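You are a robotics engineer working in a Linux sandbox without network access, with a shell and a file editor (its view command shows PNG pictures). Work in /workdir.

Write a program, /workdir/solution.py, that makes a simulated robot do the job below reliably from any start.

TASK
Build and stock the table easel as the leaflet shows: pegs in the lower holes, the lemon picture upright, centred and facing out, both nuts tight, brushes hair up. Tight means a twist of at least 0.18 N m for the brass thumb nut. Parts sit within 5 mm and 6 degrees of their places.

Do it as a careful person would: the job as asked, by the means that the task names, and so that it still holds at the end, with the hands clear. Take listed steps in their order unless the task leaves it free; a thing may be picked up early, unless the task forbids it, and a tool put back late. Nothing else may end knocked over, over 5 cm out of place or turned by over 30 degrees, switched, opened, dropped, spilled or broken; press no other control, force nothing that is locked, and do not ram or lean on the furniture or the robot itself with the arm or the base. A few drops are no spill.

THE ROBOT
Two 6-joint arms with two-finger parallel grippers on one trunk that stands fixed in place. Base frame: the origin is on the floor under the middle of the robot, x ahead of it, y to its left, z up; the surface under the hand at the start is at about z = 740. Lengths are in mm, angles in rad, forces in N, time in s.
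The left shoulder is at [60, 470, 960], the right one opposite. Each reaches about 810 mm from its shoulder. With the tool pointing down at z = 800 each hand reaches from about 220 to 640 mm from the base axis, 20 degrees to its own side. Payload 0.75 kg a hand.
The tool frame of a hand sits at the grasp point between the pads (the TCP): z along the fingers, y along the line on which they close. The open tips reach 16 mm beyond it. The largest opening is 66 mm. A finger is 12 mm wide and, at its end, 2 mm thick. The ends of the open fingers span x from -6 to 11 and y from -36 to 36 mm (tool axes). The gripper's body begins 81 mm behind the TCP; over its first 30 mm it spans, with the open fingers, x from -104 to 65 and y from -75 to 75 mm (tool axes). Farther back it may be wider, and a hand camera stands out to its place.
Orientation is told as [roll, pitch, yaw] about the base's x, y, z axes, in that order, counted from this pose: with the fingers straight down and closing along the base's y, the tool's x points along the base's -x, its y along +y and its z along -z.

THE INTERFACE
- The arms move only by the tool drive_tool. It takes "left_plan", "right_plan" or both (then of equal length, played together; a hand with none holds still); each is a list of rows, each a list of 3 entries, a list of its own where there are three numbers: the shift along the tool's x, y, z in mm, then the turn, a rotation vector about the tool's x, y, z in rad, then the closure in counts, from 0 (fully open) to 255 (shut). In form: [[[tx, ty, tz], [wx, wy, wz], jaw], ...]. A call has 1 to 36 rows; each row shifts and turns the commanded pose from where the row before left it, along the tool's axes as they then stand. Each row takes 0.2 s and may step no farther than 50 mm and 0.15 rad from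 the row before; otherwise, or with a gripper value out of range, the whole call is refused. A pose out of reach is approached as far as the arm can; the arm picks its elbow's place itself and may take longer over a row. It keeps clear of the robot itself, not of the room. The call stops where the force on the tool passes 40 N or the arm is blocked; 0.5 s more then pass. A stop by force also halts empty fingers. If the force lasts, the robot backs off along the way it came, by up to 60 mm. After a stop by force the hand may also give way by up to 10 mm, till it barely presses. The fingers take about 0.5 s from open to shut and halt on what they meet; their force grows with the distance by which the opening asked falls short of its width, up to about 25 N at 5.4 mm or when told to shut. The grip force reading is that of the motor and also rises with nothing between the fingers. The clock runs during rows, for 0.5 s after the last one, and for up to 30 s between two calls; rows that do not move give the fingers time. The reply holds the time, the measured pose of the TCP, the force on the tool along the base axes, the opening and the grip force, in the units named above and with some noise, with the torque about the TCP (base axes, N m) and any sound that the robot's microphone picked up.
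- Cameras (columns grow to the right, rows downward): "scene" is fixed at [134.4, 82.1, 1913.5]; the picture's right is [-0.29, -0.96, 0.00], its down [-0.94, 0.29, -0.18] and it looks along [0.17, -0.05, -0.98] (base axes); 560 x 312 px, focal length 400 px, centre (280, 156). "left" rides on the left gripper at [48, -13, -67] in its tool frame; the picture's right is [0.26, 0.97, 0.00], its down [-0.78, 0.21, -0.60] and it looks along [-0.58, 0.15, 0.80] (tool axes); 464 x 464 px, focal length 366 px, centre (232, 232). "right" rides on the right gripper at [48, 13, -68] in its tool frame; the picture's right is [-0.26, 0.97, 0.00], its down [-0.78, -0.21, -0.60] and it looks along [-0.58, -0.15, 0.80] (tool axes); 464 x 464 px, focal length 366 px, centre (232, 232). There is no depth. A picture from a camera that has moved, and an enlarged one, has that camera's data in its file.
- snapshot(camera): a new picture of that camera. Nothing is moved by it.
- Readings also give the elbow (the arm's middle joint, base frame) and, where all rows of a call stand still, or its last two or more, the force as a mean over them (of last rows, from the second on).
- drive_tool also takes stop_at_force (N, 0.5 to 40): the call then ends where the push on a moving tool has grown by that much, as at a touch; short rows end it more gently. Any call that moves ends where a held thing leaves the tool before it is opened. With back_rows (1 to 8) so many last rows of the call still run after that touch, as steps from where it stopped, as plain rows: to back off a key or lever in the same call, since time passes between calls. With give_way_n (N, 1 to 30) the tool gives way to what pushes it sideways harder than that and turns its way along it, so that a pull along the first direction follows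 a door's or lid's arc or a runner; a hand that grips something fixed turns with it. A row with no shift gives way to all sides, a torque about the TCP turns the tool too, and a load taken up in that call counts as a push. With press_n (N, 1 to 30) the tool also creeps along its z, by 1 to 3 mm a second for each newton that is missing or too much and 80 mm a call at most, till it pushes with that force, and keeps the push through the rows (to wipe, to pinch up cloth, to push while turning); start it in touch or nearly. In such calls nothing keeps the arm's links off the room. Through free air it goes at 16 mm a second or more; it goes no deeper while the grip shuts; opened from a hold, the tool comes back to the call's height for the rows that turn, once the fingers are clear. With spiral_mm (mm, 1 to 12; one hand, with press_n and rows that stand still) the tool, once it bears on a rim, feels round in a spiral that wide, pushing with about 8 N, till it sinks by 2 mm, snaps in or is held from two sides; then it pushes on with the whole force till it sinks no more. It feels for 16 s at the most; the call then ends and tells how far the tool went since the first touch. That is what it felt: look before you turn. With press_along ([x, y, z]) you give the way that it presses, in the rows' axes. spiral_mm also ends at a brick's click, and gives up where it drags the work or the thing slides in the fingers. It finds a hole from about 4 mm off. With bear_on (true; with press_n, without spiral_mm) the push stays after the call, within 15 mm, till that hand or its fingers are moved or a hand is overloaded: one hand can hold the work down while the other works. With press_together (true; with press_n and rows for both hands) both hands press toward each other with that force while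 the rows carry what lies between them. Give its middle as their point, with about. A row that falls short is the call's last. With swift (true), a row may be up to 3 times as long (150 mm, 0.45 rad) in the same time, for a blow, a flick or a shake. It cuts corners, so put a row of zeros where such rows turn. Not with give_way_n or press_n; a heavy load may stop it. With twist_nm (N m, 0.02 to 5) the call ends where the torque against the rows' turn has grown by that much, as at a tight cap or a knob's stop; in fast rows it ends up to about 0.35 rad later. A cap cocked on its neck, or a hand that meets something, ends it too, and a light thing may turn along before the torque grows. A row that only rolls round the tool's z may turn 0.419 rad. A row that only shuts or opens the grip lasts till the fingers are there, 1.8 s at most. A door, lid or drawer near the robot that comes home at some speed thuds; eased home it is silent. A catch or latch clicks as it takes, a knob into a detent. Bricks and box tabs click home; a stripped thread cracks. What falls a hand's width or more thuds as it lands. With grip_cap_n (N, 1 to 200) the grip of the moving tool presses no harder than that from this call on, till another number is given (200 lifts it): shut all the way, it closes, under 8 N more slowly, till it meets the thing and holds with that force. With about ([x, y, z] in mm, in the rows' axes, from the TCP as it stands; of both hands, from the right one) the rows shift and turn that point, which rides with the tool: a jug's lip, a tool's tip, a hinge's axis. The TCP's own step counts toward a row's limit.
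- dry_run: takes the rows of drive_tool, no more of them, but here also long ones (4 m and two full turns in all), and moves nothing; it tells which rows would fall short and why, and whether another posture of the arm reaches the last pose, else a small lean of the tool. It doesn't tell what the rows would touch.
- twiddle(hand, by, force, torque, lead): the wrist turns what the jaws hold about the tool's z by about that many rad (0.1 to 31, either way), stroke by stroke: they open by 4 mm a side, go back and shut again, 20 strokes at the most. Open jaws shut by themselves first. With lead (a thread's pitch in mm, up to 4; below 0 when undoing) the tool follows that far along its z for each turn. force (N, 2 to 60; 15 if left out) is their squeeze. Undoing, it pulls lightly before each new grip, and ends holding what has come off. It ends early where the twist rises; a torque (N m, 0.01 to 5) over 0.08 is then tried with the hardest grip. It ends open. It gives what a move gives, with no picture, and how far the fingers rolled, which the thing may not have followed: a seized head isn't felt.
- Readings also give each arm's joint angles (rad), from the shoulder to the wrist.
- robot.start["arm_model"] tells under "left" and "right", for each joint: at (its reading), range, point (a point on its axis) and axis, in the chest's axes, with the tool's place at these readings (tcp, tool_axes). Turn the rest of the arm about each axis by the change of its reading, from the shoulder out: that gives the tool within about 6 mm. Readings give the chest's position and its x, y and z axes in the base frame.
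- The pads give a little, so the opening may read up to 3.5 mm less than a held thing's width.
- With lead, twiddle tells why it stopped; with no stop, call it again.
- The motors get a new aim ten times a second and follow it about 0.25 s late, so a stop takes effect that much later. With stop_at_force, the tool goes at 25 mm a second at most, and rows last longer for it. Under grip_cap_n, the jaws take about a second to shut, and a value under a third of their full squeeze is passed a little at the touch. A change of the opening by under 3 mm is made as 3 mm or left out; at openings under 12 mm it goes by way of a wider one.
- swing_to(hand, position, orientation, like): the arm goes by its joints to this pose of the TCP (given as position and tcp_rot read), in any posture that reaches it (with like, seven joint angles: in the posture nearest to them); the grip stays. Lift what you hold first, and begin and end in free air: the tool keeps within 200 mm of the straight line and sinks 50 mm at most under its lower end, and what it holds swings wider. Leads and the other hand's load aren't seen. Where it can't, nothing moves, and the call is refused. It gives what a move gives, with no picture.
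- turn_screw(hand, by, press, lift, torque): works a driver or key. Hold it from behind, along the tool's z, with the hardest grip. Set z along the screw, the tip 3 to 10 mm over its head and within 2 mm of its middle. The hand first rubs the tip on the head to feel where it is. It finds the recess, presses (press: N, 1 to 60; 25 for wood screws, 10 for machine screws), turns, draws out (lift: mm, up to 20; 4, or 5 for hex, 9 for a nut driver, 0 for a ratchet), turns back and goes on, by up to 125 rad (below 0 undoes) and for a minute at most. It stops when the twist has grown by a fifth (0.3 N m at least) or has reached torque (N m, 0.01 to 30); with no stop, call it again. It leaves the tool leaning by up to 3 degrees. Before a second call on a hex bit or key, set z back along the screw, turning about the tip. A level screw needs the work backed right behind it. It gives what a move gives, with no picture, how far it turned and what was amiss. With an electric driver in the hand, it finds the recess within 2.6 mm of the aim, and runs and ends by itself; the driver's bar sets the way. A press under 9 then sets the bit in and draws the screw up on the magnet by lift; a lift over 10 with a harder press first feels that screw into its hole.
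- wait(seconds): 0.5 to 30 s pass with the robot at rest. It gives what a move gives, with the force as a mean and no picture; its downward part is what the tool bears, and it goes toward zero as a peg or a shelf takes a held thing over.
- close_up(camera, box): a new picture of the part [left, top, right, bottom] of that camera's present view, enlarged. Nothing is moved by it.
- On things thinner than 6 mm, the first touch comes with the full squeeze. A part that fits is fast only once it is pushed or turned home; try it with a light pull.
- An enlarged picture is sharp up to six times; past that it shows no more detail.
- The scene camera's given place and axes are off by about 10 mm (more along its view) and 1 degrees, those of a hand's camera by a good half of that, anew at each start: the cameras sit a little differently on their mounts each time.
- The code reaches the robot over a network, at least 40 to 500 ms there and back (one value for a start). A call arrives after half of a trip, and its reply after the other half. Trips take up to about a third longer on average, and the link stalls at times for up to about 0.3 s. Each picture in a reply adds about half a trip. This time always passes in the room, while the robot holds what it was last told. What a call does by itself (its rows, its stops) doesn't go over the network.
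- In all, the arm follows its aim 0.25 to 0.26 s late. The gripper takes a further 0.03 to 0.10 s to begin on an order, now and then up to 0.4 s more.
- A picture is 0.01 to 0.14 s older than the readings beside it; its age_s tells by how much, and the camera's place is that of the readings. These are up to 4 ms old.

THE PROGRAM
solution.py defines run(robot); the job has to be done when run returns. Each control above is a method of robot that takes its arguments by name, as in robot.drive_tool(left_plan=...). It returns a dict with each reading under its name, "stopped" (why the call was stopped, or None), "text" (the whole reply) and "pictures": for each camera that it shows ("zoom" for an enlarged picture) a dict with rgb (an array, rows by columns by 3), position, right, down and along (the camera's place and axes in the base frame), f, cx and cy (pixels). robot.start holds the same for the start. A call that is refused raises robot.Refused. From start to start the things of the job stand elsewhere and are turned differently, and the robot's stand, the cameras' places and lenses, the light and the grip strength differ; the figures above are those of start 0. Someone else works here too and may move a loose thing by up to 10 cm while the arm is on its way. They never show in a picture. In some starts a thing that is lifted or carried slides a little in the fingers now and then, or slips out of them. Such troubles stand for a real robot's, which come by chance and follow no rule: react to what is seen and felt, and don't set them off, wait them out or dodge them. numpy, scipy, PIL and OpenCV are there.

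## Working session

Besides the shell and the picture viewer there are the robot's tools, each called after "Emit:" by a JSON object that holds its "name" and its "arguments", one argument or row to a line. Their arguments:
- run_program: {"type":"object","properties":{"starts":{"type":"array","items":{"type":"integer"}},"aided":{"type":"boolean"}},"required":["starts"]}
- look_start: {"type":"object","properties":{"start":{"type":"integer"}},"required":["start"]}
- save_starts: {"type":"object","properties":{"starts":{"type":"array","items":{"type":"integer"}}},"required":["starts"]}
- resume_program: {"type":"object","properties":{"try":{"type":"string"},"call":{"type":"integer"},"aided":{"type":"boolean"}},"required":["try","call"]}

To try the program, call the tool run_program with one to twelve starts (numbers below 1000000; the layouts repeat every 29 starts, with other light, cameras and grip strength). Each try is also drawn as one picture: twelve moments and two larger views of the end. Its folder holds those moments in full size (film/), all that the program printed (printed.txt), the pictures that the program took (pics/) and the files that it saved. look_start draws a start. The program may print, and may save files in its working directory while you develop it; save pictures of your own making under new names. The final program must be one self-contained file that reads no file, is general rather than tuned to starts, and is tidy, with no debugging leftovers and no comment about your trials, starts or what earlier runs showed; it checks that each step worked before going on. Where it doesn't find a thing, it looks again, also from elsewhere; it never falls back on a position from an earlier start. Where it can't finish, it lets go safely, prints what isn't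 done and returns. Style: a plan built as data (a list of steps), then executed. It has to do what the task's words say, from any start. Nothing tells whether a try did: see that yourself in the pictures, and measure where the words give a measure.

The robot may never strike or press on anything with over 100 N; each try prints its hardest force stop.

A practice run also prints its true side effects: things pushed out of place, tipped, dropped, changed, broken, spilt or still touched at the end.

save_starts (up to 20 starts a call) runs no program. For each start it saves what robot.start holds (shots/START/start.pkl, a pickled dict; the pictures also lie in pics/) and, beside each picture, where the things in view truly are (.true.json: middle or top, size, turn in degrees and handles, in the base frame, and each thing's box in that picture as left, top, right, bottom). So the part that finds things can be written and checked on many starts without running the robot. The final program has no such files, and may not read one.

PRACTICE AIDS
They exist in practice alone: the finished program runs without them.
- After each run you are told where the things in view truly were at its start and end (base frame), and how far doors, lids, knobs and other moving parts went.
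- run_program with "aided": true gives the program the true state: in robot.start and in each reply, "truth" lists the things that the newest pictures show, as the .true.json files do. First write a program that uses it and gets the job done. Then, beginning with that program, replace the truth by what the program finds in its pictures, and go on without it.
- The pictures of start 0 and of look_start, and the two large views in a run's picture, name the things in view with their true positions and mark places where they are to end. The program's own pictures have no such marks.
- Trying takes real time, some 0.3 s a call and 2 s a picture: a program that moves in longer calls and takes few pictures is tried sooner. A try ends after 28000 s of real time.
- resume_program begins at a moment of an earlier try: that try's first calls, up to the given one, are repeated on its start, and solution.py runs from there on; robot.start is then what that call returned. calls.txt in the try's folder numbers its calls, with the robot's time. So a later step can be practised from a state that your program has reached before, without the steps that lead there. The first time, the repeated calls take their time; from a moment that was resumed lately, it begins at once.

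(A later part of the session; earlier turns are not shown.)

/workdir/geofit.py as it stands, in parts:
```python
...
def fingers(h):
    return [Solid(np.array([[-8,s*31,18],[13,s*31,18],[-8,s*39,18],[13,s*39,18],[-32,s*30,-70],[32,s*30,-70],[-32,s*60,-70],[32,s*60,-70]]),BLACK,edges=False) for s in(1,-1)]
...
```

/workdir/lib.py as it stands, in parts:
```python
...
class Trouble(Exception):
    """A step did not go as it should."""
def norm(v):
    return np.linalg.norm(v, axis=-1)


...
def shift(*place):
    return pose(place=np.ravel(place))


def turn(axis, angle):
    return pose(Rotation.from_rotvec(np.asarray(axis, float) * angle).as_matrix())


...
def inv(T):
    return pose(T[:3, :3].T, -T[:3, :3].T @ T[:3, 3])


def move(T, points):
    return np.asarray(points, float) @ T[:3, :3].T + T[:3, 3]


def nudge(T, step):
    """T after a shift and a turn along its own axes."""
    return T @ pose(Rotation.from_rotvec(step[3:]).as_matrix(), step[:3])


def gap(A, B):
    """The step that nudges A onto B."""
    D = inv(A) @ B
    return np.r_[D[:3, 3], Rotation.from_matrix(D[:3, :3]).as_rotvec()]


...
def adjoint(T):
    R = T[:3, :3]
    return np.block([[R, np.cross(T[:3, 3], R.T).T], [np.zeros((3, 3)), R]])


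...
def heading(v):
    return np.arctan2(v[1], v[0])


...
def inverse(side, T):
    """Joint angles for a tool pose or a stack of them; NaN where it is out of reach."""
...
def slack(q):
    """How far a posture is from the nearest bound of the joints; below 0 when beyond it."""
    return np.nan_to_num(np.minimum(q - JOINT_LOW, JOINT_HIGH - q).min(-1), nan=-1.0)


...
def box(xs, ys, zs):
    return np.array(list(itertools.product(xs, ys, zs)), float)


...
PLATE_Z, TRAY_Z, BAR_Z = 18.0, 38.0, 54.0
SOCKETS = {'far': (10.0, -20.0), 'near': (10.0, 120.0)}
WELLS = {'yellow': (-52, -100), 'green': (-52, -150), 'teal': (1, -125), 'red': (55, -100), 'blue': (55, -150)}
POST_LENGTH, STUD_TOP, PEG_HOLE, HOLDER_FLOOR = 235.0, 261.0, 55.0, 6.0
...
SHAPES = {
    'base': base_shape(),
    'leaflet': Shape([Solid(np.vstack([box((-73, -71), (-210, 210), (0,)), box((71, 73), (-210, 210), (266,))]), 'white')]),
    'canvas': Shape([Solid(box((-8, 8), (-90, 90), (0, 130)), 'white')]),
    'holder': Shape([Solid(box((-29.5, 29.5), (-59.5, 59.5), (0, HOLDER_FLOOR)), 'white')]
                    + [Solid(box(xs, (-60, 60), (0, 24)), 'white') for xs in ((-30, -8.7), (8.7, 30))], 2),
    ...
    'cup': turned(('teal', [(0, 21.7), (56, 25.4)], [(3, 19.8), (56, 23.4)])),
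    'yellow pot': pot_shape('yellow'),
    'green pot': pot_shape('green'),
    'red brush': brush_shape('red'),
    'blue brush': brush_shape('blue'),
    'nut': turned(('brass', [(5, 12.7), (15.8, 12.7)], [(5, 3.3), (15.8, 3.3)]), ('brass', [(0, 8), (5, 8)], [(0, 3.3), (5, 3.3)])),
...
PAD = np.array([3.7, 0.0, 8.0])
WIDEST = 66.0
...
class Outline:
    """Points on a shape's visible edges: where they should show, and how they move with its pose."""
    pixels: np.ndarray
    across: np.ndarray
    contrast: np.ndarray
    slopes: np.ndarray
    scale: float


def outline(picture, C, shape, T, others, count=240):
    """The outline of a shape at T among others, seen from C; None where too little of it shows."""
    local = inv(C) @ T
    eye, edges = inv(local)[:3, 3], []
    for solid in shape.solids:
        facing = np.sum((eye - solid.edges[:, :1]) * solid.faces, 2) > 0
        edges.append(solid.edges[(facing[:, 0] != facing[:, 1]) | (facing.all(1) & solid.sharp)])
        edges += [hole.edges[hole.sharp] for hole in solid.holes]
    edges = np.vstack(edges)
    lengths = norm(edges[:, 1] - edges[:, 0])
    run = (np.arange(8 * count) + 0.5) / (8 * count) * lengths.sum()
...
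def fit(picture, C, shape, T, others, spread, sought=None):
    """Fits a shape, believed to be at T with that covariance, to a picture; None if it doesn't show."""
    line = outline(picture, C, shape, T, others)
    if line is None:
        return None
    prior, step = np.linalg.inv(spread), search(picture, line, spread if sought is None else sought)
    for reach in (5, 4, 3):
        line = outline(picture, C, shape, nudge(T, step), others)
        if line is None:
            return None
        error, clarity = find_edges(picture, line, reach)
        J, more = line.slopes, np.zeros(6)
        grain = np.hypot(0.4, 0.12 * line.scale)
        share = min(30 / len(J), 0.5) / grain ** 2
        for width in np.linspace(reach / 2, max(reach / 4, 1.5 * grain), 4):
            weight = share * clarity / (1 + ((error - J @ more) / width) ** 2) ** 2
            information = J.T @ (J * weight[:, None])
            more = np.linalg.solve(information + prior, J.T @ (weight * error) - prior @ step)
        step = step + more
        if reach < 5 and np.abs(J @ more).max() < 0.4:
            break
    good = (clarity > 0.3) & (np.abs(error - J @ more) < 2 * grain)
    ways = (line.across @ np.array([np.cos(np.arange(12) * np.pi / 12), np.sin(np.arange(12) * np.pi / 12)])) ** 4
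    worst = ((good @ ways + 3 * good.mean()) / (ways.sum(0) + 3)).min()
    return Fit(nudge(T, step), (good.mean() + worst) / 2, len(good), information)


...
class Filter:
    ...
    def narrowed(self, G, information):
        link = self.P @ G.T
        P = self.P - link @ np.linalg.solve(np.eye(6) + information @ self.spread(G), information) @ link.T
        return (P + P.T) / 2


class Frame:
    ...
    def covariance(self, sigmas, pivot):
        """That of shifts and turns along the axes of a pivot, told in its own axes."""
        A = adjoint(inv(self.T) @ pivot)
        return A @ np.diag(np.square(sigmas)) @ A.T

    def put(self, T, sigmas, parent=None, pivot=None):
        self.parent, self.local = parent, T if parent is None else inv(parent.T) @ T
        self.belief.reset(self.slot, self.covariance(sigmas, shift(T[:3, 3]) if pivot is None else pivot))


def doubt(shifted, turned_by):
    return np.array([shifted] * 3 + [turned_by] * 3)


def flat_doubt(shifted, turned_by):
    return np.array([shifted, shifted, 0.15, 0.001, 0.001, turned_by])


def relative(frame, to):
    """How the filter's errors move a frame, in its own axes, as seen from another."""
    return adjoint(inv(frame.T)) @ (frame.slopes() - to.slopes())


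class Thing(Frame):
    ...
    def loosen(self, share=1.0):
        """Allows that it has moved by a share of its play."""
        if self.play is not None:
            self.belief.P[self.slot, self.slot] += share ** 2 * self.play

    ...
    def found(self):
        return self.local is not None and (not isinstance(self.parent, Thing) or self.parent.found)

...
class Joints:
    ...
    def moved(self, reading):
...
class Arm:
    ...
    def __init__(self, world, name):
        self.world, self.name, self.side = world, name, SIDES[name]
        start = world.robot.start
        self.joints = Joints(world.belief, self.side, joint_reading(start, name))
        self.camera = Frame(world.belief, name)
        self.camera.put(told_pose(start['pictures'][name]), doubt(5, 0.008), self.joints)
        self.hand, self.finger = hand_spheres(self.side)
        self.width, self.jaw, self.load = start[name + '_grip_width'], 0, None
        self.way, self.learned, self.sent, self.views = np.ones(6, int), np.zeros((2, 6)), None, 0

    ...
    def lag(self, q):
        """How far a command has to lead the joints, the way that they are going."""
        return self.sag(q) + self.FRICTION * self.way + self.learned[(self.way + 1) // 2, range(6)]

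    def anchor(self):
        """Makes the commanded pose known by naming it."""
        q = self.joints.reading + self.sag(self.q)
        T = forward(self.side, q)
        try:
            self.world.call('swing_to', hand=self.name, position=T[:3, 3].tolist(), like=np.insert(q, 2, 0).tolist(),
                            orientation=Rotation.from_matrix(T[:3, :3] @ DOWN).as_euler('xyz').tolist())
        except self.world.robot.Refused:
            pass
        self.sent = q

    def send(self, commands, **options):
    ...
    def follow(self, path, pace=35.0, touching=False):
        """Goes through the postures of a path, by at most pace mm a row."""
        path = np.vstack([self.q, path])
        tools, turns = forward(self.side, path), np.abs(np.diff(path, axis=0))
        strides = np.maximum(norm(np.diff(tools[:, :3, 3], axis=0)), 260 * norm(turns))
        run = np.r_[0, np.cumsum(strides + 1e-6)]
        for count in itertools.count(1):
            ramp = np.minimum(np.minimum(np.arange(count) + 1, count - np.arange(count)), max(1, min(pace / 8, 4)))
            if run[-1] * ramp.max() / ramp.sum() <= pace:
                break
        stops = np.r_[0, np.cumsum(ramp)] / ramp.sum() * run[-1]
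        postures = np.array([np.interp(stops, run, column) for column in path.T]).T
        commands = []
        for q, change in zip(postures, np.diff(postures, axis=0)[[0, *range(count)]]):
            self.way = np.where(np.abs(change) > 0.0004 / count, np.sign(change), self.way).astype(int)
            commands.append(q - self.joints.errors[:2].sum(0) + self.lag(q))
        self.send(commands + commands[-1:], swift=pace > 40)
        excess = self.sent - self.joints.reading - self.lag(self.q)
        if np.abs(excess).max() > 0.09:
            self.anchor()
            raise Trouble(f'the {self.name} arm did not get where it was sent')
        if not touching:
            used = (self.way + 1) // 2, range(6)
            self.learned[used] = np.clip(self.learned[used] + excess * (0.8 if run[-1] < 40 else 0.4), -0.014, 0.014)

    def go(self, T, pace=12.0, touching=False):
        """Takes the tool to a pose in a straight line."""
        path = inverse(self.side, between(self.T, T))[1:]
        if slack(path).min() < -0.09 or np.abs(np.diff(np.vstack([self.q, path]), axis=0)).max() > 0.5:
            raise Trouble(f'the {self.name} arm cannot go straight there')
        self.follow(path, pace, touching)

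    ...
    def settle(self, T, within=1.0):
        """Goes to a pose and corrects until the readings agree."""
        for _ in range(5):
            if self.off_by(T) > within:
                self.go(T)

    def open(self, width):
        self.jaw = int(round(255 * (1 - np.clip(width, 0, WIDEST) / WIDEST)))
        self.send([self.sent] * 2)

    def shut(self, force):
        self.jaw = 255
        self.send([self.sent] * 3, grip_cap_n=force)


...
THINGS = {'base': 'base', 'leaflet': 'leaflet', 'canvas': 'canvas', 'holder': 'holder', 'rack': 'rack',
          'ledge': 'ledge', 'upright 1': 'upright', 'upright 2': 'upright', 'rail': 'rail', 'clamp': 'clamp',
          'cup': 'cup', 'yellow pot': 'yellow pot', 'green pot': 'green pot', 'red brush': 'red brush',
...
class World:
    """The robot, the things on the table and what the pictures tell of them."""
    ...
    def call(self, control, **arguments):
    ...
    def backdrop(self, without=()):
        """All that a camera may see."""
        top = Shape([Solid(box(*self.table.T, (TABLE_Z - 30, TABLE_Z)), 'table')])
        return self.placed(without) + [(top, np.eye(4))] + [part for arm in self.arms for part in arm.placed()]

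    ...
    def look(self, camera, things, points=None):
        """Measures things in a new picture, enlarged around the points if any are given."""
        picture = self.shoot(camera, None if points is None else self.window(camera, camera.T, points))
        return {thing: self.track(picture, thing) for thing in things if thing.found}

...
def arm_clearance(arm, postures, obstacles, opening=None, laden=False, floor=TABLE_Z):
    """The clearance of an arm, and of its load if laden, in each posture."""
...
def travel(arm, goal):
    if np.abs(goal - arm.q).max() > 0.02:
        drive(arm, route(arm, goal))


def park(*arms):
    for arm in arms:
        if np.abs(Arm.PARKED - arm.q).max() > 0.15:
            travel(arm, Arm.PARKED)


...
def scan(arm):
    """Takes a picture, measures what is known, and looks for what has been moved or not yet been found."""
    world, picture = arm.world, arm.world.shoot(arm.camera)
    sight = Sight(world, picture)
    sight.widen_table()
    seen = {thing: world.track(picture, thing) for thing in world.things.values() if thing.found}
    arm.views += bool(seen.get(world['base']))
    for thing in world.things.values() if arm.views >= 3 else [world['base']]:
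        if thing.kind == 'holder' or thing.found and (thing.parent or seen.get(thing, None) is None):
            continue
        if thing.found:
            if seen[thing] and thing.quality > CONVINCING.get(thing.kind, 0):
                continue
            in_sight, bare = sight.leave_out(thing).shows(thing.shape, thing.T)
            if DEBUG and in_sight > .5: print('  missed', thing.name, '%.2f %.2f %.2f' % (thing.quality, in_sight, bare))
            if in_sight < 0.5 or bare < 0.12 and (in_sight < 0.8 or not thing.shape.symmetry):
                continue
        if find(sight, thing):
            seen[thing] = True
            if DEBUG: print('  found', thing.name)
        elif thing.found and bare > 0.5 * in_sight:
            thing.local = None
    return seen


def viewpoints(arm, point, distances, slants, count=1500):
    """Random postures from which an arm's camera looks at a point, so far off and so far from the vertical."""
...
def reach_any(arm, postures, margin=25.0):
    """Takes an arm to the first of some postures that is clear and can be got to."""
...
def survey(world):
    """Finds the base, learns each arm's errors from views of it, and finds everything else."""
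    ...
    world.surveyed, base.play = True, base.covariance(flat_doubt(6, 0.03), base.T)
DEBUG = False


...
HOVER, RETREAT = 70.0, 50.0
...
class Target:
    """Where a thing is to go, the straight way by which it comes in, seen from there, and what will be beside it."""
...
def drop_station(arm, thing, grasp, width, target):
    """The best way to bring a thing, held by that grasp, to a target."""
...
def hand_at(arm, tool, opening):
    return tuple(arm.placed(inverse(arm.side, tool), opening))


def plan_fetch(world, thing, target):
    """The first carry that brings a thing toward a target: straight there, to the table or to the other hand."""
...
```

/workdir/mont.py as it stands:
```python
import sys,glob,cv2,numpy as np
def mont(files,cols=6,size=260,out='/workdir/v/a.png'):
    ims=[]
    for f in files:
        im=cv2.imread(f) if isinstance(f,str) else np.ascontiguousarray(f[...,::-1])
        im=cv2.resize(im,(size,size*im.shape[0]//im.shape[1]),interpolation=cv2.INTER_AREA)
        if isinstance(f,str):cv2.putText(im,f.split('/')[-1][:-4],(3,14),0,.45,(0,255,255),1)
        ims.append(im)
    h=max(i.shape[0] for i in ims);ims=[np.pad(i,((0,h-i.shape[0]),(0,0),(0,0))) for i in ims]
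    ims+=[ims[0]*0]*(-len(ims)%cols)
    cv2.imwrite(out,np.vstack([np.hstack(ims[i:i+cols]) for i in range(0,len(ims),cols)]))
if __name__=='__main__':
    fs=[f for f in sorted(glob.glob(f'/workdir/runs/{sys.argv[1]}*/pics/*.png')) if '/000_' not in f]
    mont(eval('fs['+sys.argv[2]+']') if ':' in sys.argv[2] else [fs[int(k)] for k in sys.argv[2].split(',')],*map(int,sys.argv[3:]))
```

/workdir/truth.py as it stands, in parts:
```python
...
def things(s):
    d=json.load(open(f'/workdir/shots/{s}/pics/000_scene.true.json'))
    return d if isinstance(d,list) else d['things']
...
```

```bash
cd /workdir; cat > src/i_skills.py <<'EOF'


# ---------------------------------------------------------------- taking things and leaving them

GRIPS = {'peg': 20, 'cup': 10, 'yellow pot': 15, 'green pot': 15, 'red brush': 15, 'blue brush': 15}


def backed(tool, distance):
    return tool @ shift(0, 0, -distance)


def raised(T, height):
    return shift(0, 0, height) @ T


def travel_to(arm, tool):
    q = inverse(arm.side, tool)
    if slack(q) < -0.05:
        raise Trouble(f'the {arm.name} arm does not reach there')
    travel(arm, q)


def hold(arm, thing, grasp):
    """Lets a thing ride on the tool, centred and squared up by the fingers."""
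    for other in arm.world.things.values():
        if other.parent is thing:
            other.put(other.T, flat_doubt(3, 0.03))
    step, pad = gap(arm.T, thing.T @ grasp) * (1, 0, 1, 0, 1, 0), arm.T @ shift(PAD)
    thing.put(nudge(arm.T, step) @ inv(grasp), [2, 1.5, 2, 0.03, 0.05, 0.03], arm.joints, pad)
    arm.load, thing.play, thing.handled = thing, thing.covariance([4, 0.5, 4, 0.03, 0.1, 0.03], pad), True


def withdraw(arm, opening):
    arm.load = None
    arm.open(opening)
    arm.go(backed(arm.T, RETREAT), 20)


def take(world, thing, carry):
    """Grasps a thing, from where it rests or from the other hand, and lifts it."""
    arm, giver, planned = carry.arm, world.other(carry.arm), thing.T
    grasp = inv(planned) @ carry.pick.tool
    if giver.load is not thing:
        park(giver)
    arm.open(carry.pick.opening)
    travel_to(arm, backed(carry.pick.tool, HOVER))
    seen = scan(arm).get(thing)
    note('hover', thing.name, seen, thing.quality, thing.found and gap(planned, thing.T))
    if not seen or norm(thing.T @ grasp - carry.pick.tool).max() > 15:
        raise Trouble(f'the {thing.name} is not where it was')
    arm.go(backed(thing.T @ grasp, 25), 20)
    seen = world.look(arm.camera, [thing])
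    note('near', seen[thing], thing.quality, gap(planned, thing.T))
    arm.settle(thing.T @ grasp)
    note('at', gap(arm.T, thing.T @ grasp))
    arm.shut(GRIPS.get(thing.kind, 200))
    note('shut', arm.width, carry.width, gap(arm.T, thing.T @ grasp))
    if not -5 < arm.width - carry.width < 2.5:
        withdraw(arm, carry.pick.opening)
        raise Trouble(f'the {thing.name} was not grasped well')
    hold(arm, thing, grasp)
    if giver.load is thing:
        withdraw(giver, giver.width + 25)
    else:
        arm.go(raised(arm.T, 35), 10)
    seen = world.look(arm.camera, [thing])
    note('held', seen[thing], thing.quality, arm.width, gap(inv(thing.local), grasp))


def station_for(arm, target):
    station = drop_station(arm, arm.load, inv(arm.load.local), arm.width, target)
    if station.cost == np.inf:
        raise Trouble(f'the {arm.load.name} cannot be brought there as it is held')
    return station


def set_down(arm, target):
    """Brings what a hand holds to a place on the table, or holds it out for the other hand."""
    world, thing, station = arm.world, arm.load, station_for(arm, target)
    if target.beside:
        park(world.other(arm))
        travel_to(arm, station.tool)
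        world.look(arm.camera, [thing])
        return
    spot = station.tool @ thing.local
    travel_to(arm, raised(station.tool, 30))
    scan(arm)
    arm.settle(raised(spot, 4) @ inv(thing.local))
    arm.go(raised(spot, -1) @ inv(thing.local), 3, touching=True)
    note('down', gap(thing.T, spot))
    spot[:2, 3] = thing.T[:2, 3]
    thing.put(spot, [2, 2, 0.2, 0.003, 0.003, 0.03])
    thing.play = None
    withdraw(arm, station.opening)
    seen = world.look(arm.camera, [thing])
    note('left', seen[thing], thing.quality, gap(thing.T, spot))


# ---------------------------------------------------------------- fitting things in

POSTS = {'upright 1': SOCKETS['far'], 'upright 2': SOCKETS['near']}


@dataclass
class Step:
    """A thing's place in the base's frame, how far out of it the thing first meets the base or the posts
    that it goes onto, and how far sideways it may then be off."""
    thing: str
    place: np.ndarray
    entry: float
    leeway: float
    posts: tuple = ()
    out: tuple = (0, 0, 1)

    def way(self, world):
        return world['base'].T[:3, :3] @ self.out

    def on_posts(self, world, lift):
        """Where the posts pass the thing when it is that far out: as they should stand, and as they do."""
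        height = min(self.place[2, 3] + lift * self.out[2], PLATE_Z + STUD_TOP)
        return (np.array([move(world['base'].T, (*POSTS[name], height)) for name in self.posts]),
                np.array([move(world[name].T, (height - PLATE_Z) * Z) for name in self.posts]))

    def aim(self, world, lift=0.0):
        T = shift(lift * self.way(world)) @ world['base'].T @ self.place
        if not self.posts:
            return T
        ideal, actual = self.on_posts(world, lift)
        twist = heading(actual[-1] - actual[0]) - heading(ideal[-1] - ideal[0])
        return shift(actual.mean(0)) @ turn(Z, twist) @ shift(-ideal.mean(0)) @ T

    def mouths(self, world, lift):
        """The things that it goes into or onto, each with the point where it meets them."""
        if not self.posts:
            return {world['base']: self.aim(world, lift)[:3, 3]}
        return dict(zip([world[name] for name in self.posts], self.on_posts(world, lift)[1]))

    def target(self, world):
        return Target(self.aim(world), self.way(world), self.entry + 15)


def foresee(observer, q, thing, mouths):
    """How well a thing's place against some mouths would be known after a look from a posture."""
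    world, belief, joints = observer.world, observer.world.belief, observer.joints
    saved = belief.P.copy(), joints.reading, joints.errors.copy()
    joints.moved(q - joints.errors[0])
    for each in {thing, *mouths}:
        line = outline(world.lenses[observer.name], observer.camera.T, each.shape, each.T, world.backdrop([each]), 100)
        if line and len(line.slopes) > 25:
            belief.P = belief.narrowed(relative(each, observer.camera), line.slopes.T @ line.slopes * weight_of(line))
    slopes = np.vstack([(adjoint(shift(-point)) @ (thing.slopes() - host.slopes()))[:3] for host, point in mouths.items()])
    variance = np.sum(slopes @ belief.P * slopes) / len(mouths)
    belief.P, joints.reading, joints.errors = saved
    return np.sqrt(variance)


class Fitting:
    """One hand brings a thing into its place while the other hand's camera watches."""

    def __init__(self, step, arm):
        self.step, self.arm, self.thing, self.world = step, arm, arm.load, arm.world
        self.observer, target = arm.world.other(arm), step.target(arm.world)
        station = station_for(arm, target)
        self.opening, self.spin = station.opening, inv(target.T) @ station.tool @ self.thing.local
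        self.things = [self.thing, *step.mouths(self.world, 0)] + [self.world['base']] * bool(step.posts)

    def tool(self, lift):
        return self.step.aim(self.world, lift) @ self.spin @ inv(self.thing.local)

    @property
    def lift(self):
        return (self.thing.T[:3, 3] - self.step.aim(self.world)[:3, 3]) @ self.step.way(self.world)

    def miss(self):
        """How far the thing is off its way in, sideways at the mouths and in its turn."""
        error = self.step.aim(self.world, self.lift) @ self.spin @ inv(self.thing.T)
        points = np.array(list(self.step.mouths(self.world, self.lift).values()))
        tilt = norm(Rotation.from_matrix(error[:3, :3]).as_rotvec())
        return max(norm(move(error, points) - points).max(), tilt * 20)

    def post_observer(self):
        """Takes the other camera to where it sees most and is not in the way."""
        world, observer, mouths = self.world, self.observer, self.step.mouths(self.world, self.lift)
        tools = [self.tool(lift) for lift in np.linspace(0, self.step.entry + 15, 4)] + [backed(self.tool(0), RETREAT)]
        obstacles = world.obstacles(observer) + [part for tool in tools for part in hand_at(self.arm, tool, WIDEST)]
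        postures = viewpoints(observer, np.mean(list(mouths.values()), 0), (160, 400), (0.2, 1.6), 8000)[:150]
        postures = postures[arm_clearance(observer, postures, obstacles) > 20][:30]
        doubts = [foresee(observer, q, self.thing, mouths) for q in postures]
        note('views', len(postures), np.sort(doubts)[:4])
        if not reach_any(observer, postures[np.argsort(doubts)], 15):
            raise Trouble(f'the {self.thing.name} cannot be watched')

    def watch(self, wide=False):
        """Measures the thing and what it goes onto with both cameras. True if the observer saw the thing."""
        world, camera = self.world, self.observer.camera
        verdicts = [world.look(camera, self.things[::-1])] if wide else []
        qualities = [[each.quality for each in self.things]] if wide else []  # note
        for point in self.step.mouths(world, max(self.lift, 0)).values():
            verdicts.append(world.look(camera, self.things[::-1], point + box(*[(-28, 28)] * 3)))
            qualities.append([each.quality for each in self.things])  # note
        world.look(self.arm.camera, self.things)
        qualities.append([each.quality for each in self.things])  # note
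        note('watch lift %.1f miss %.2f' % (self.lift, self.miss()), self.report(), qualities)
        return any(verdict[self.thing] for verdict in verdicts)

    def report(self):  # note
        return gap(self.step.aim(self.world, self.lift), self.thing.T @ inv(self.spin)) * (1, 1, 1, 57, 57, 57)  # note

    def align(self):
        """Brings the thing just short of the mouths."""
        for _ in range(8):
            self.arm.go(self.tool(self.step.entry + 3), 6)
            self.watch()
            if self.miss() < self.step.leeway:
                return

    def push(self, lift):
        self.arm.go(self.tool(lift), 4, touching=True)
        for each in self.things:
            each.loosen(1 if each.name in self.step.posts else 0.2)
        self.watch(wide=True)

    def sink(self):
        """Moves the thing along its way in, piece by piece. False if it gets stuck."""
        stalls = 0
        while self.lift > 1 and stalls < 2:
            before = self.lift
            self.push(max(min(before, self.step.entry) - (5 if before > self.step.entry - 3 or stalls else 20), -1.5))
            stalls = stalls + 1 if self.lift > before - 1 else 0
        return stalls < 2

    def leave(self):
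        base, thing = self.world['base'], self.thing
        thing.put(thing.T, doubt(1, 0.015), base)
        thing.play = thing.covariance([0.3, 0.3, 0.1, 0.008, 0.008, 0.015], shift(move(thing.T, 18 * Z)))
        withdraw(self.arm, self.opening)
        self.watch(wide=True)

    def begin(self):
        park(self.observer)
        travel_to(self.arm, self.tool(self.step.entry + 15))
        self.thing.loosen(0.3)
        self.world.look(self.arm.camera, self.things)
        self.post_observer()
        self.watch(wide=True)

    def finish(self):
        for _ in range(4):
            self.align()
            if self.sink():
                return self.leave()
        raise Trouble(f'the {self.thing.name} does not go in')


BOTH = tuple(POSTS)
PLAN = ([Step(name, shift(*at, PLATE_Z), 36, 0.9) for name, at in POSTS.items()]
        + [Step(f'peg {k}', shift(19, at[1], PLATE_Z + PEG_HOLE) @ turn(Y, -np.pi / 2), 16, 0.5, (name,), (-1, 0, 0))
           for k, (name, at) in enumerate(POSTS.items(), 1)]
        + [Step('ledge', shift(10, 50, 80), 199, 1.5, BOTH),
           Step('canvas', shift(-6.5, 50, 94), 12, 1.2, BOTH),
           Step('clamp', shift(10, 50, 215.5), 55, 1.2, BOTH),
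           Step('rail', shift(10, 50, 253), 26, 0.6, BOTH)]
        + [Step(f'nut {k}', shift(*at, 279), 0, 0.5, (name,)) for k, (name, at) in enumerate(POSTS.items(), 1)]
        + [Step(name, shift(*WELLS[colour], PLATE_Z + 1), 19, leeway) for name, colour, leeway in (
            ('green pot', 'green', 0.6), ('yellow pot', 'yellow', 0.6), ('cup', 'teal', 1),
            ('red brush', 'red', 1), ('blue brush', 'blue', 1))])
EOF
python3 - <<'EOF'
def sub(f,a,b):
    s=open(f).read();assert s.count(a)==1,(f,a,s.count(a));open(f,'w').write(s.replace(a,b))
f='/workdir/src/c_vision.py'
sub(f,'''        grain = np.hypot(0.4, 0.12 * line.scale)
        share = min(30 / len(J), 0.5) / grain ** 2
        for width in np.linspace(reach / 2, max(reach / 4, 1.5 * grain), 4):
            weight = share * clarity /''','''        for width in np.linspace(reach / 2, max(reach / 4, 1.5 * line.grain), 4):
            weight = line.weight * clarity /''')
sub(f,"< 2 * grain)","< 2 * line.grain)")
sub(f,'''    scale: float

''','''    scale: float

    @property
    def grain(self):
        """How many pixels an edge may be off."""
        return np.hypot(0.4, 0.12 * self.scale)

    @property
    def weight(self):
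        """What each point counts for, since neighbours err together."""
        return min(30 / len(self.pixels), 0.5) / self.grain ** 2

''')
sub('/workdir/src/i_skills.py','weight_of(line)','line.weight')
f='/workdir/src/g_find.py'
s=open(f).read()
s=s.replace("DEBUG = False\n","")
import re
s=re.sub(r"        if DEBUG and found and found.quality.*\n","",s)
s=s.replace("            if DEBUG and in_sight > .5: print('  missed', thing.name, '%.2f %.2f %.2f' % (thing.quality, in_sight, bare))\n","            note('  missed', thing.name, thing.quality, in_sight, bare) if in_sight > .5 else 0  # note\n")
s=s.replace("            if DEBUG: print('  found', thing.name)","            note('  found', thing.name, thing.middle)")
open(f,'w').write(s)
f='/workdir/src/e_arm.py'
sub(f,'''        path = np.vstack([self.q, path])
''','''        self.learn()
        path = np.vstack([self.q, path])
''')
sub(f,'''        excess = self.sent - self.joints.reading - self.lag(self.q)
        if np.abs(excess).max() > 0.09:
            self.anchor()
            raise Trouble(f'the {self.name} arm did not get where it was sent')
        if not touching:
            used = (self.way + 1) // 2, range(6)
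            self.learned[used] = np.clip(self.learned[used] + excess * (0.8 if run[-1] < 40 else 0.4), -0.014, 0.014)
''','''        if np.abs(self.excess()).max() > 0.09:
            self.anchor()
            raise Trouble(f'the {self.name} arm did not get where it was sent')
        self.trust = 0 if touching else 0.9 if run[-1] < 40 else 0.4
''')
sub(f,'''    def anchor(self):''','''    def excess(self):
        return self.sent - self.joints.reading - self.joints.errors[2] - self.lag(self.q)

    def learn(self):
        """Corrects the lag by where the last free move ended, as far as the readings and pictures tell."""
        used = (self.way + 1) // 2, range(6)
        self.learned[used], self.trust = np.clip(self.learned[used] + self.trust * self.excess(), -0.014, 0.014), 0

    def anchor(self):''')
sub(f,"        self.sent = q\n","        self.sent, self.trust = q, 0\n")
sub(f,"self.way, self.learned, self.sent, self.views = np.ones(6, int), np.zeros((2, 6)), None, 0","self.way, self.learned, self.trust = np.ones(6, int), np.zeros((2, 6)), 0\n        self.sent, self.views = None, 0")
sub(f,'''        self.jaw = 255
''','''        self.learn()
        self.jaw = 255
''')
EOF
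cat > build.py <<'EOF'
import glob,sys,re
def text(dev=True):
    s=''.join(open(f).read() for f in sorted(glob.glob('/workdir/src/[a-y]_*.py')))
    if dev:return s+'\n\ndef note(*a):\n    pass\n'
    return ''.join(l for l in s.splitlines(True) if not re.match(r'\s*note\(',l) and not l.rstrip().endswith('# note'))
if __name__=='__main__':
    open('/workdir/lib.py','w').write(text())
    if sys.argv[1:]==['dev']:open('/workdir/solution.py','w').write("import sys\nsys.path.insert(0,'/workdir')\nfrom dev import run\n")
    if sys.argv[1:]==['final']:open('/workdir/solution.py','w').write(text(False))
EOF
mv src/z_dev.py old_z_dev.py; mv dev.py old_dev.py; mkdir -p ck; cat > harness.py <<'EOF'
import pickle,time,glob,os,traceback,json,lib
from lib import *
np.set_printoptions(precision=2,suppress=True,linewidth=220)
S={'calls':0,'pics':0,'reply':None,'log':None,'rows':0}
def fmt(a):
    if isinstance(a,(float,np.floating)):return '%.2f'%a
    if isinstance(a,(list,tuple)):return '['+' '.join(map(fmt,a))+']'
    if isinstance(a,np.ndarray) and a.ndim==1:return '('+' '.join(map(fmt,a))+')'
    return '-' if a is None else str(a)
def note(*a):
    print(f"c{S['calls']} p{S['pics']}",*map(fmt,a),file=S['log'],flush=True)
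lib.note=note
def key(r):return '%.1f_%s'%(r['time'],'_'.join('%.2f'%x for x in (r['left_joint angles'][0],r['right_joint angles'][0])))
class Counting:
    def __init__(s,robot):s.r=robot;s.start=robot.start;s.Refused=robot.Refused
    def __getattr__(s,n):
        def f(**k):
            r=getattr(s.r,n)(**k);S['calls']+=1;S['pics']+=n in('snapshot','close_up');S['rows']+=len(k.get('left_plan',k.get('right_plan',[])))
            if 'left_joint angles' in r:S['reply']=r
            if r.get('stopped'):note('STOP',r['stopped'])
            if r.get('sound') or 'sound' in r['text'] or 'hear' in r['text']:note('SOUND',[l for l in r['text'].splitlines() if 'sound' in l or 'hear' in l])
            return r
        return f
def checkpoint(w,tag,extra=None):
    w.call('wait',seconds=0.5);r=w.robot;w.robot=None
    pickle.dump((w,tag,extra,{k:S[k] for k in('calls','pics','rows')}),open(f"/workdir/ck/{key(S['reply'])}.pkl",'wb'));w.robot=r
    note('CHECKPOINT',tag,'t=%.1f'%S['reply']['time'],key(S['reply']),'rows',S['rows'],'wall %.0f cpu %.0f'%(time.time()-S['t0'],time.process_time()))
def load(k):
    w,tag,extra,s=pickle.load(open(f'/workdir/ck/{k}.pkl','rb'))
    for t in w.things.values():t.shape=SHAPES[t.kind]
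    return w,tag,extra,s
def begin(robot):
    S['log']=open('log.txt','w');S['t0']=time.time();robot=Counting(robot)
    if robot.start['time']<5:return World(robot),None,None
    k=key(robot.start);t=float(k.split('_')[0])
    ks=[os.path.basename(f)[:-4] for f in glob.glob('/workdir/ck/*_'+k.split('_',1)[1]+'.pkl')]
    w,tag,extra,s=load(min(ks,key=lambda x:abs(float(x.split('_')[0])-t)));w.robot=robot;S['calls']=s['calls'];S['reply']=robot.start
    return w,tag,extra
EOF
cat > dev.py <<'EOF'
from harness import *
STOP=4
def run(robot):
    w,tag,extra=begin(robot)
    try:
        if tag is None:survey(w);tag=0;checkpoint(w,0)
        for i in range(tag,STOP):
            step=PLAN[i];thing=w[step.thing]
            while True:
                target=step.target(w);c=plan_fetch(w,thing,target);note('PLAN',thing.name,c.arm.name,c.cost,c.target is target)
                take(w,thing,c)
                if c.target is target:break
                set_down(c.arm,c.target)
            f=Fitting(step,c.arm);f.begin();f.finish()
            checkpoint(w,i+1)
    except Exception as e:
        note(traceback.format_exc());print('FAILED',repr(e))
EOF
export OMP_NUM_THREADS=1; python3 build.py dev; python3 -c "
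import dev"; cat runs/015_start9/calls.txt | head -8
```

```text
1 0.9 s swing_to
2 1.9 s swing_to
3 7.5 s drive_tool
4 11.1 s drive_tool
5 11.3 s snapshot
6 16.3 s drive_tool
7 16.5 s snapshot
8 21.8 s drive_tool
```

```bash
cd /workdir; sed -i 's/^STOP=4/STOP=8/' dev.py
```

```text
(no output)
```

Emit:
{"name": "run_program", "arguments": {
  "starts": [4,5,12]
}}

```text
start 4: the program ran to its end; ended at 428 s after 246 calls; force stops 0; side effects: ez upright is still touched; picture: runs/016_start4/film.png
truly, at the start (base frame, mm): easel upright middle [433.0, 320.0, 747.0], turned -92.0 degrees; easel upright middle [436.0, 370.0, 747.0], turned -91.0 degrees; canvas ledge middle [417.0, 532.0, 750.0], turned 167.0 degrees; small lemon canvas middle [578.0, -238.0, 811.0], turned -85.0 degrees; canvas clamp middle [364.0, -142.0, 750.0], turned 73.0 degrees; easel head rail middle [514.0, 421.0, 747.0], turned -6.0 degrees; teal water cup middle [364.0, -309.0, 768.0], turned 74.0 degrees; little yellow pot middle [387.0, 42.0, 760.0], turned 170.0 degrees; little green pot middle [268.0, -161.0, 760.0], turned -36.0 degrees; short red brush middle [488.0, -291.0, 819.0], turned -86.0 degrees; short blue brush middle [485.0, -251.0, 819.0], turned -86.0 degrees; brass thumb nut middle [291.0, 61.0, 748.0], turned 170.0 degrees; brass thumb nut middle [469.0, -400.0, 748.0], turned 95.0 degrees; peg holder middle [484.0, -231.0, 752.0], turned -86.0 degrees; canvas holder middle [578.0, -238.0, 752.0], turned -85.0 degrees; easel base middle [514.0, 100.0, 767.0], turned -90.0 degrees
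truly, at the end (base frame, mm): easel upright middle [523.0, 80.0, 921.0], turned -90.0 degrees; easel upright middle [436.0, 370.0, 747.0], turned -91.0 degrees; ledge peg middle [678.0, -141.0, 763.0], turned 45.0 degrees; canvas ledge middle [417.0, 532.0, 750.0], turned 167.0 degrees; small lemon canvas middle [578.0, -238.0, 811.0], turned -85.0 degrees; canvas clamp middle [364.0, -142.0, 750.0], turned 73.0 degrees; easel head rail middle [514.0, 421.0, 747.0], turned -6.0 degrees; little yellow pot middle [387.0, 42.0, 760.0], turned 170.0 degrees; little green pot middle [268.0, -161.0, 760.0], turned -36.0 degrees; short red brush middle [488.0, -291.0, 819.0], turned -86.0 degrees; short blue brush middle [485.0, -251.0, 819.0], turned -86.0 degrees; brass thumb nut middle [291.0, 61.0, 748.0], turned 170.0 degrees; brass thumb nut middle [469.0, -400.0, 748.0], turned 95.0 degrees; easel base middle [512.0, 100.0, 767.0], turned -90.0 degrees; peg holder middle [484.0, -231.0, 752.0], turned -86.0 degrees; canvas holder middle [578.0, -238.0, 752.0], turned -85.0 degrees
FAILED Trouble('the upright 1 does not go in')

start 5: the program ran to its end; ended at 317 s after 233 calls; force stops 0; side effects: ez upright is still touched; picture: runs/016_start5/film.png
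truly, at the start (base frame, mm): easel upright middle [496.0, 383.0, 747.0], turned -93.0 degrees; ledge peg middle [424.0, 6.0, 763.0], turned 119.0 degrees; easel upright middle [539.0, 442.0, 747.0], turned -87.0 degrees; ledge peg middle [412.0, -224.0, 763.0], turned -23.0 degrees; canvas ledge middle [428.0, 641.0, 750.0], turned 38.0 degrees; small lemon canvas middle [630.0, -140.0, 811.0], turned -96.0 degrees; canvas clamp middle [428.0, -79.0, 750.0], turned 3.0 degrees; easel head rail middle [583.0, 492.0, 747.0], turned -1.0 degrees; teal water cup middle [328.0, -239.0, 768.0], turned 106.0 degrees; little yellow pot middle [402.0, -377.0, 760.0], turned 81.0 degrees; little green pot middle [381.0, 66.0, 760.0], turned -73.0 degrees; short red brush middle [482.0, -285.0, 819.0], turned -109.0 degrees; short blue brush middle [495.0, -247.0, 819.0], turned -109.0 degrees; brass thumb nut middle [436.0, 80.0, 748.0], turned -62.0 degrees; brass thumb nut middle [461.0, -367.0, 748.0], turned 128.0 degrees; peg holder middle [502.0, -228.0, 752.0], turned -109.0 degrees
truly, at the end (base frame, mm): easel upright middle [496.0, 383.0, 747.0], turned -93.0 degrees; ledge peg middle [424.0, 6.0, 763.0], turned 119.0 degrees; easel upright middle [571.0, 131.0, 913.0], turned -90.0 degrees; ledge peg middle [412.0, -224.0, 763.0], turned -23.0 degrees; canvas ledge middle [428.0, 641.0, 750.0], turned 38.0 degrees; small lemon canvas middle [630.0, -140.0, 811.0], turned -96.0 degrees; canvas clamp middle [428.0, -79.0, 750.0], turned 3.0 degrees; easel head rail middle [583.0, 492.0, 747.0], turned -1.0 degrees; teal water cup middle [328.0, -239.0, 768.0], turned 106.0 degrees; little yellow pot middle [402.0, -377.0, 760.0], turned 81.0 degrees;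 little green pot middle [381.0, 66.0, 760.0], turned -73.0 degrees; brass thumb nut middle [436.0, 80.0, 748.0], turned -62.0 degrees; easel base middle [562.0, 151.0, 767.0], turned -90.0 degrees; peg holder middle [502.0, -228.0, 752.0], turned -109.0 degrees; canvas holder middle [630.0, -140.0, 752.0], turned -96.0 degrees; leaflet middle [826.0, 463.0, 873.0], turned -99.0 degrees
FAILED Trouble('the upright 1 does not go in')

start 12: the program ran to its end; ended at 302 s after 147 calls; force stops 0; side effects: ez upright is still touched; ez upright does not stay where it was left; picture: runs/016_start12/film.png
truly, at the start (base frame, mm): easel upright middle [409.0, 181.0, 747.0], turned -93.0 degrees; ledge peg middle [339.0, -321.0, 763.0], turned 166.0 degrees; easel upright middle [389.0, 240.0, 747.0], turned -84.0 degrees; ledge peg middle [593.0, -109.0, 763.0], turned 64.0 degrees; canvas ledge middle [438.0, 421.0, 750.0], turned 25.0 degrees; small lemon canvas middle [562.0, -412.0, 811.0], turned -89.0 degrees; canvas clamp middle [324.0, 17.0, 750.0], turned -86.0 degrees; easel head rail middle [306.0, 314.0, 747.0], turned -3.0 degrees; teal water cup middle [324.0, -605.0, 768.0], turned -146.0 degrees; little yellow pot middle [331.0, -117.0, 760.0], turned 125.0 degrees; little green pot middle [294.0, -437.0, 760.0], turned -28.0 degrees; short red brush middle [423.0, -394.0, 819.0], turned -84.0 degrees; short blue brush middle [419.0, -354.0, 819.0], turned -84.0 degrees; brass thumb nut middle [493.0, -368.0, 748.0], turned -25.0 degrees; brass thumb nut middle [301.0, -292.0, 748.0], turned 100.0 degrees; easel base middle [464.0, -50.0, 767.0], turned -90.0 degrees
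truly, at the end (base frame, mm): easel upright middle [409.0, 181.0, 747.0], turned -93.0 degrees; ledge peg middle [339.0, -321.0, 763.0], turned 166.0 degrees; easel upright middle [484.0, -69.0, 903.0], turned -89.0 degrees; canvas ledge middle [438.0, 421.0, 750.0], turned 25.0 degrees; small lemon canvas middle [562.0, -412.0, 811.0], turned -89.0 degrees; canvas clamp middle [324.0, 17.0, 750.0], turned -86.0 degrees; easel head rail middle [306.0, 314.0, 747.0], turned -3.0 degrees; teal water cup middle [324.0, -605.0, 768.0], turned -146.0 degrees; little yellow pot middle [331.0, -117.0, 760.0], turned 125.0 degrees; little green pot middle [294.0, -437.0, 760.0], turned -28.0 degrees; short blue brush middle [419.0, -354.0, 819.0], turned -84.0 degrees; brass thumb nut middle [493.0, -368.0, 748.0], turned -25.0 degrees; brass thumb nut middle [301.0, -292.0, 748.0], turned 100.0 degrees; easel base middle [464.0, -50.0, 767.0], turned -90.0 degrees; peg holder middle [417.0, -334.0, 752.0], turned -84.0 degrees; canvas holder middle [562.0, -412.0, 752.0], turned -89.0 degrees
FAILED Trouble('the left arm cannot go straight there')
```

```bash
cd /workdir; cat > lg.sh <<'EOF'
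#!/bin/bash
# lg.sh RUN [from] [count]: log without survey chatter
grep -v '^c[0-9]* p[0-9]*   \(found\|missed\)' runs/$1*/log.txt | tail -n +${2:-1} | head -${3:-60} | cut -c1-${4:-190}
EOF
chmod +x lg.sh; ./lg.sh 016_start4 1 34; ./lg.sh 016_start12 1 40
```

```text
c126 p52 CHECKPOINT 0 t=317.1 317.1_-0.87_0.51 rows 821 wall 287 cpu 82
c126 p52 PLAN upright 1 left 0.10 True
c130 p53 hover upright 1 True 0.91 (0.01 -0.06 -0.13 0.00 0.00 0.00)
c132 p54 near True 0.95 (0.03 -0.06 -0.10 0.00 -0.00 0.00)
c137 p54 at (0.06 0.27 -0.09 -0.00 -0.00 0.01)
c138 p54 shut 20.90 22.00 (-0.26 0.02 -0.07 0.00 -0.00 -0.00)
c140 p55 held True 0.95 20.90 (0.24 -0.15 -1.21 -0.01 0.01 0.00)
c143 p56 views 30 (0.70 0.71 0.80 0.85)
c147 p59 watch lift 51.7 miss 3.84 (0.30 -3.82 -0.00 -0.52 -0.01 -0.94) [[0.70 0.78] [0.64 0.38] [0.81 -]]
c150 p61 watch lift 40.3 miss 1.73 (0.39 -1.69 -0.00 -0.33 -0.09 -0.60) [[0.80 0.48] [0.78 -]]
c153 p63 watch lift 38.6 miss 0.99 (-0.21 -0.97 -0.00 -0.69 0.19 0.31) [[0.83 0.45] [0.81 -]]
c156 p65 watch lift 40.3 miss 1.87 (-0.66 -1.75 -0.00 -0.19 -0.22 -0.07) [[0.79 0.39] [0.87 -]]
c159 p67 watch lift 36.5 miss 1.04 (-1.00 0.26 -0.00 0.22 0.04 -0.20) [[0.81 0.47] [0.84 -]]
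c162 p69 watch lift 38.7 miss 1.39 (1.21 0.68 -0.00 0.16 -0.13 -0.30) [[0.82 0.44] [0.83 -]]
c165 p71 watch lift 40.8 miss 1.99 (1.99 -0.14 -0.00 -0.13 -0.11 -0.01) [[0.91 0.44] [0.84 -]]
c168 p73 watch lift 39.6 miss 1.50 (1.25 0.83 -0.00 -0.07 -0.14 0.42) [[0.87 0.44] [0.81 -]]
c171 p75 watch lift 38.5 miss 1.32 (-0.90 -0.96 0.00 0.18 -0.03 -0.03) [[0.86 0.49] [0.83 -]]
c175 p78 watch lift 32.8 miss 0.10 (-0.01 -0.02 -0.00 0.08 -0.02 -0.28) [[0.76 0.86] [0.72 0.34] [0.85 -]]
c179 p81 watch lift 27.8 miss 1.26 (-1.15 -0.50 0.00 0.62 1.18 0.00) [[0.68 0.88] [0.80 0.47] [0.82 -]]
c183 p84 watch lift 26.7 miss 0.85 (-0.85 -0.01 0.00 0.10 2.07 0.24) [[0.63 0.85] [0.82 0.43] [0.86 -]]
c187 p87 watch lift 25.9 miss 1.07 (-1.06 -0.12 -0.00 -0.46 2.33 0.55) [[0.58 0.90] [0.79 0.41] [0.93 -]]
c191 p90 watch lift 25.2 miss 0.55 (-0.49 0.25 0.00 -0.78 1.20 0.16) [[0.65 0.86] [0.81 0.39] [0.89 -]]
c194 p92 watch lift 27.1 miss 1.78 (0.80 1.59 -0.00 -0.69 0.20 0.15) [[0.82 0.20] [0.84 -]]
c197 p94 watch lift 42.2 miss 2.36 (-0.58 -2.29 -0.00 -0.30 -0.21 -0.64) [[0.84 0.36] [0.90 -]]
c200 p96 watch lift 43.3 miss 0.82 (-0.04 -0.82 -0.00 -0.34 -0.50 -0.12) [[0.83 0.43] [0.87 -]]
c204 p99 watch lift 34.0 miss 2.75 (2.70 -0.52 -0.00 -0.42 -0.34 0.29) [[0.79 0.87] [0.68 0.40] [0.84 -]]
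c208 p102 watch lift 33.7 miss 2.93 (2.89 -0.44 -0.00 -0.41 -0.39 0.33) [[0.71 0.82] [0.75 0.38] [0.82 -]]
c212 p105 watch lift 33.7 miss 2.90 (2.86 -0.48 -0.00 -0.04 -0.80 0.06) [[0.70 0.86] [0.69 0.36] [0.85 -]]
c215 p107 watch lift 40.8 miss 0.61 (0.59 -0.17 -0.00 0.07 -0.52 0.15) [[0.92 0.35] [0.83 -]]
c219 p110 watch lift 35.4 miss 3.90 (2.52 -2.97 -0.00 -0.58 -0.72 -0.38) [[0.71 0.86] [0.63 0.37] [0.83 -]]
c223 p113 watch lift 35.2 miss 4.06 (2.83 -2.91 -0.00 -0.60 -0.72 -0.46) [[0.72 0.87] [0.61 0.35] [0.83 -]]
c227 p116 watch lift 35.4 miss 3.64 (2.55 -2.59 -0.00 -0.57 -0.94 -0.32) [[0.72 0.88] [0.62 0.36] [0.81 -]]
c230 p118 watch lift 39.7 miss 0.74 (0.72 -0.15 -0.00 -0.13 -0.32 0.12) [[0.93 0.37] [0.84 -]]
c234 p121 watch lift 34.4 miss 2.01 (1.88 -0.70 -0.00 -0.19 -0.61 0.51) [[0.76 0.82] [0.51 0.42] [0.81 -]]
c84 p33 CHECKPOINT 0 t=219.5 219.5_-0.90_0.49 rows 558 wall 194 cpu 51
c84 p33 PLAN upright 1 left 2.25 True
c88 p34 hover upright 1 True 0.88 (-0.10 0.02 0.06 0.00 0.00 0.00)
c90 p35 near True 0.97 (-0.20 0.04 0.04 0.00 0.00 -0.00)
c93 p35 at (-0.02 0.62 0.33 -0.00 0.00 -0.00)
c94 p35 shut 20.90 22.00 (0.09 0.38 0.75 0.00 0.00 -0.00)
c96 p36 held True 1.00 20.90 (0.11 -0.24 0.09 -0.00 0.00 -0.00)
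c100 p37 views 20 (0.56 0.57 0.61 0.73)
c104 p40 watch lift 52.1 miss 1.47 (-0.85 1.20 0.00 -0.16 0.04 -0.12) [[0.46 0.65] [0.74 0.25] [0.94 -]]
c107 p42 watch lift 39.7 miss 1.31 (1.31 -0.10 0.00 -0.06 -0.11 0.04) [[0.51 0.28] [0.90 -]]
c110 p44 watch lift 39.8 miss 1.30 (1.13 0.63 0.00 0.05 -0.14 0.33) [[0.58 0.24] [0.80 -]]
c113 p46 watch lift 40.8 miss 1.27 (1.06 0.71 0.00 0.03 -0.15 -0.03) [[0.51 0.27] [0.91 -]]
c116 p48 watch lift 39.7 miss 1.46 (0.47 -1.38 0.00 -0.41 0.04 -0.07) [[0.54 0.24] [0.85 -]]
c119 p50 watch lift 38.7 miss 0.87 (0.72 -0.49 0.00 -0.05 -0.17 -0.80) [[0.71 0.25] [0.83 -]]
c123 p53 watch lift 31.4 miss 0.67 (-0.40 0.54 0.00 0.21 0.45 0.25) [[0.78 0.66] [0.77 0.29] [0.92 -]]
c127 p56 watch lift 24.2 miss 1.37 (-1.26 0.54 0.00 1.28 1.82 -0.81) [[0.80 0.67] [0.79 0.25] [0.92 -]]
c131 p59 watch lift 21.4 miss 1.80 (-1.72 0.55 0.00 0.68 3.65 -0.71) [[0.83 0.67] [0.73 0.24] [0.95 -]]
c135 p62 watch lift 18.9 miss 1.88 (-1.86 0.26 0.00 -1.10 4.09 0.06) [[0.78 0.64] [0.62 0.21] [0.88 -]]
c139 p65 watch lift 17.1 miss 2.27 (-2.26 0.25 0.00 -0.86 4.83 0.37) [[0.78 0.70] [0.65 0.20] [0.88 -]]
c143 p68 watch lift 15.8 miss 2.64 (-2.61 0.43 0.00 -0.88 4.83 0.19) [[0.82 0.68] [0.71 0.19] [0.87 -]]
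c147 p71 watch lift 14.8 miss 2.72 (-2.68 0.45 0.00 -0.70 5.11 0.38) [[0.84 0.71] [0.73 0.19] [0.82 -]]
c147 p71 Traceback (most recent call last):
  File "/workdir/dev.py", line 14, in run
    f=Fitting(step,c.arm);f.begin();f.finish()
                                    ~~~~~~~~^^
  File "/workdir/lib.py", line 1806, in finish
    if self.sink():
       ~~~~~~~~~^^
  File "/workdir/lib.py", line 1784, in sink
    self.push(max(min(before, self.step.entry) - (5 if before > self.step.entry - 3 or stalls else 20), -1.5))
    ~~~~~~~~~^^^^^^^^^^^^^^^^^^^^^^^^^^^^^^^^^^^^^^^^^^^^^^^^^^^^^^^^^^^^^^^^^^^^^^^^^^^^^^^^^^^^^^^^^^^^^^^^^
  File "/workdir/lib.py", line 1774, in push
    self.arm.go(self.tool(lift), 4, touching=True)
    ~~~~~~~~~~~^^^^^^^^^^^^^^^^^^^^^^^^^^^^^^^^^^^
  File "/workdir/lib.py", line 824, in go
    raise Trouble(f'the {self.name} arm cannot go straight there')
lib.Trouble: the left arm cannot go straight there
```

```bash
cd /workdir; ls runs/016_start4/pics | sed -n '100,124p' | tr '\n' ' '; python3 mont.py 016_start4 56,57,58,73,79,80,88,89 4 400
```

```text
140_right.png 143_left.json 143_left.png 147_right.json 147_right.png 150_left.json 150_left.png 153_left.json 153_left.png 156_right.json 156_right.png 162_left.json 162_left.png 164_left.json 164_left.png 172_left.json 172_left.png 176_left.json 176_left.png 178_right.json 178_right.png 179_zoom.json 179_zoom.png 180_left.json 180_left.png 
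```

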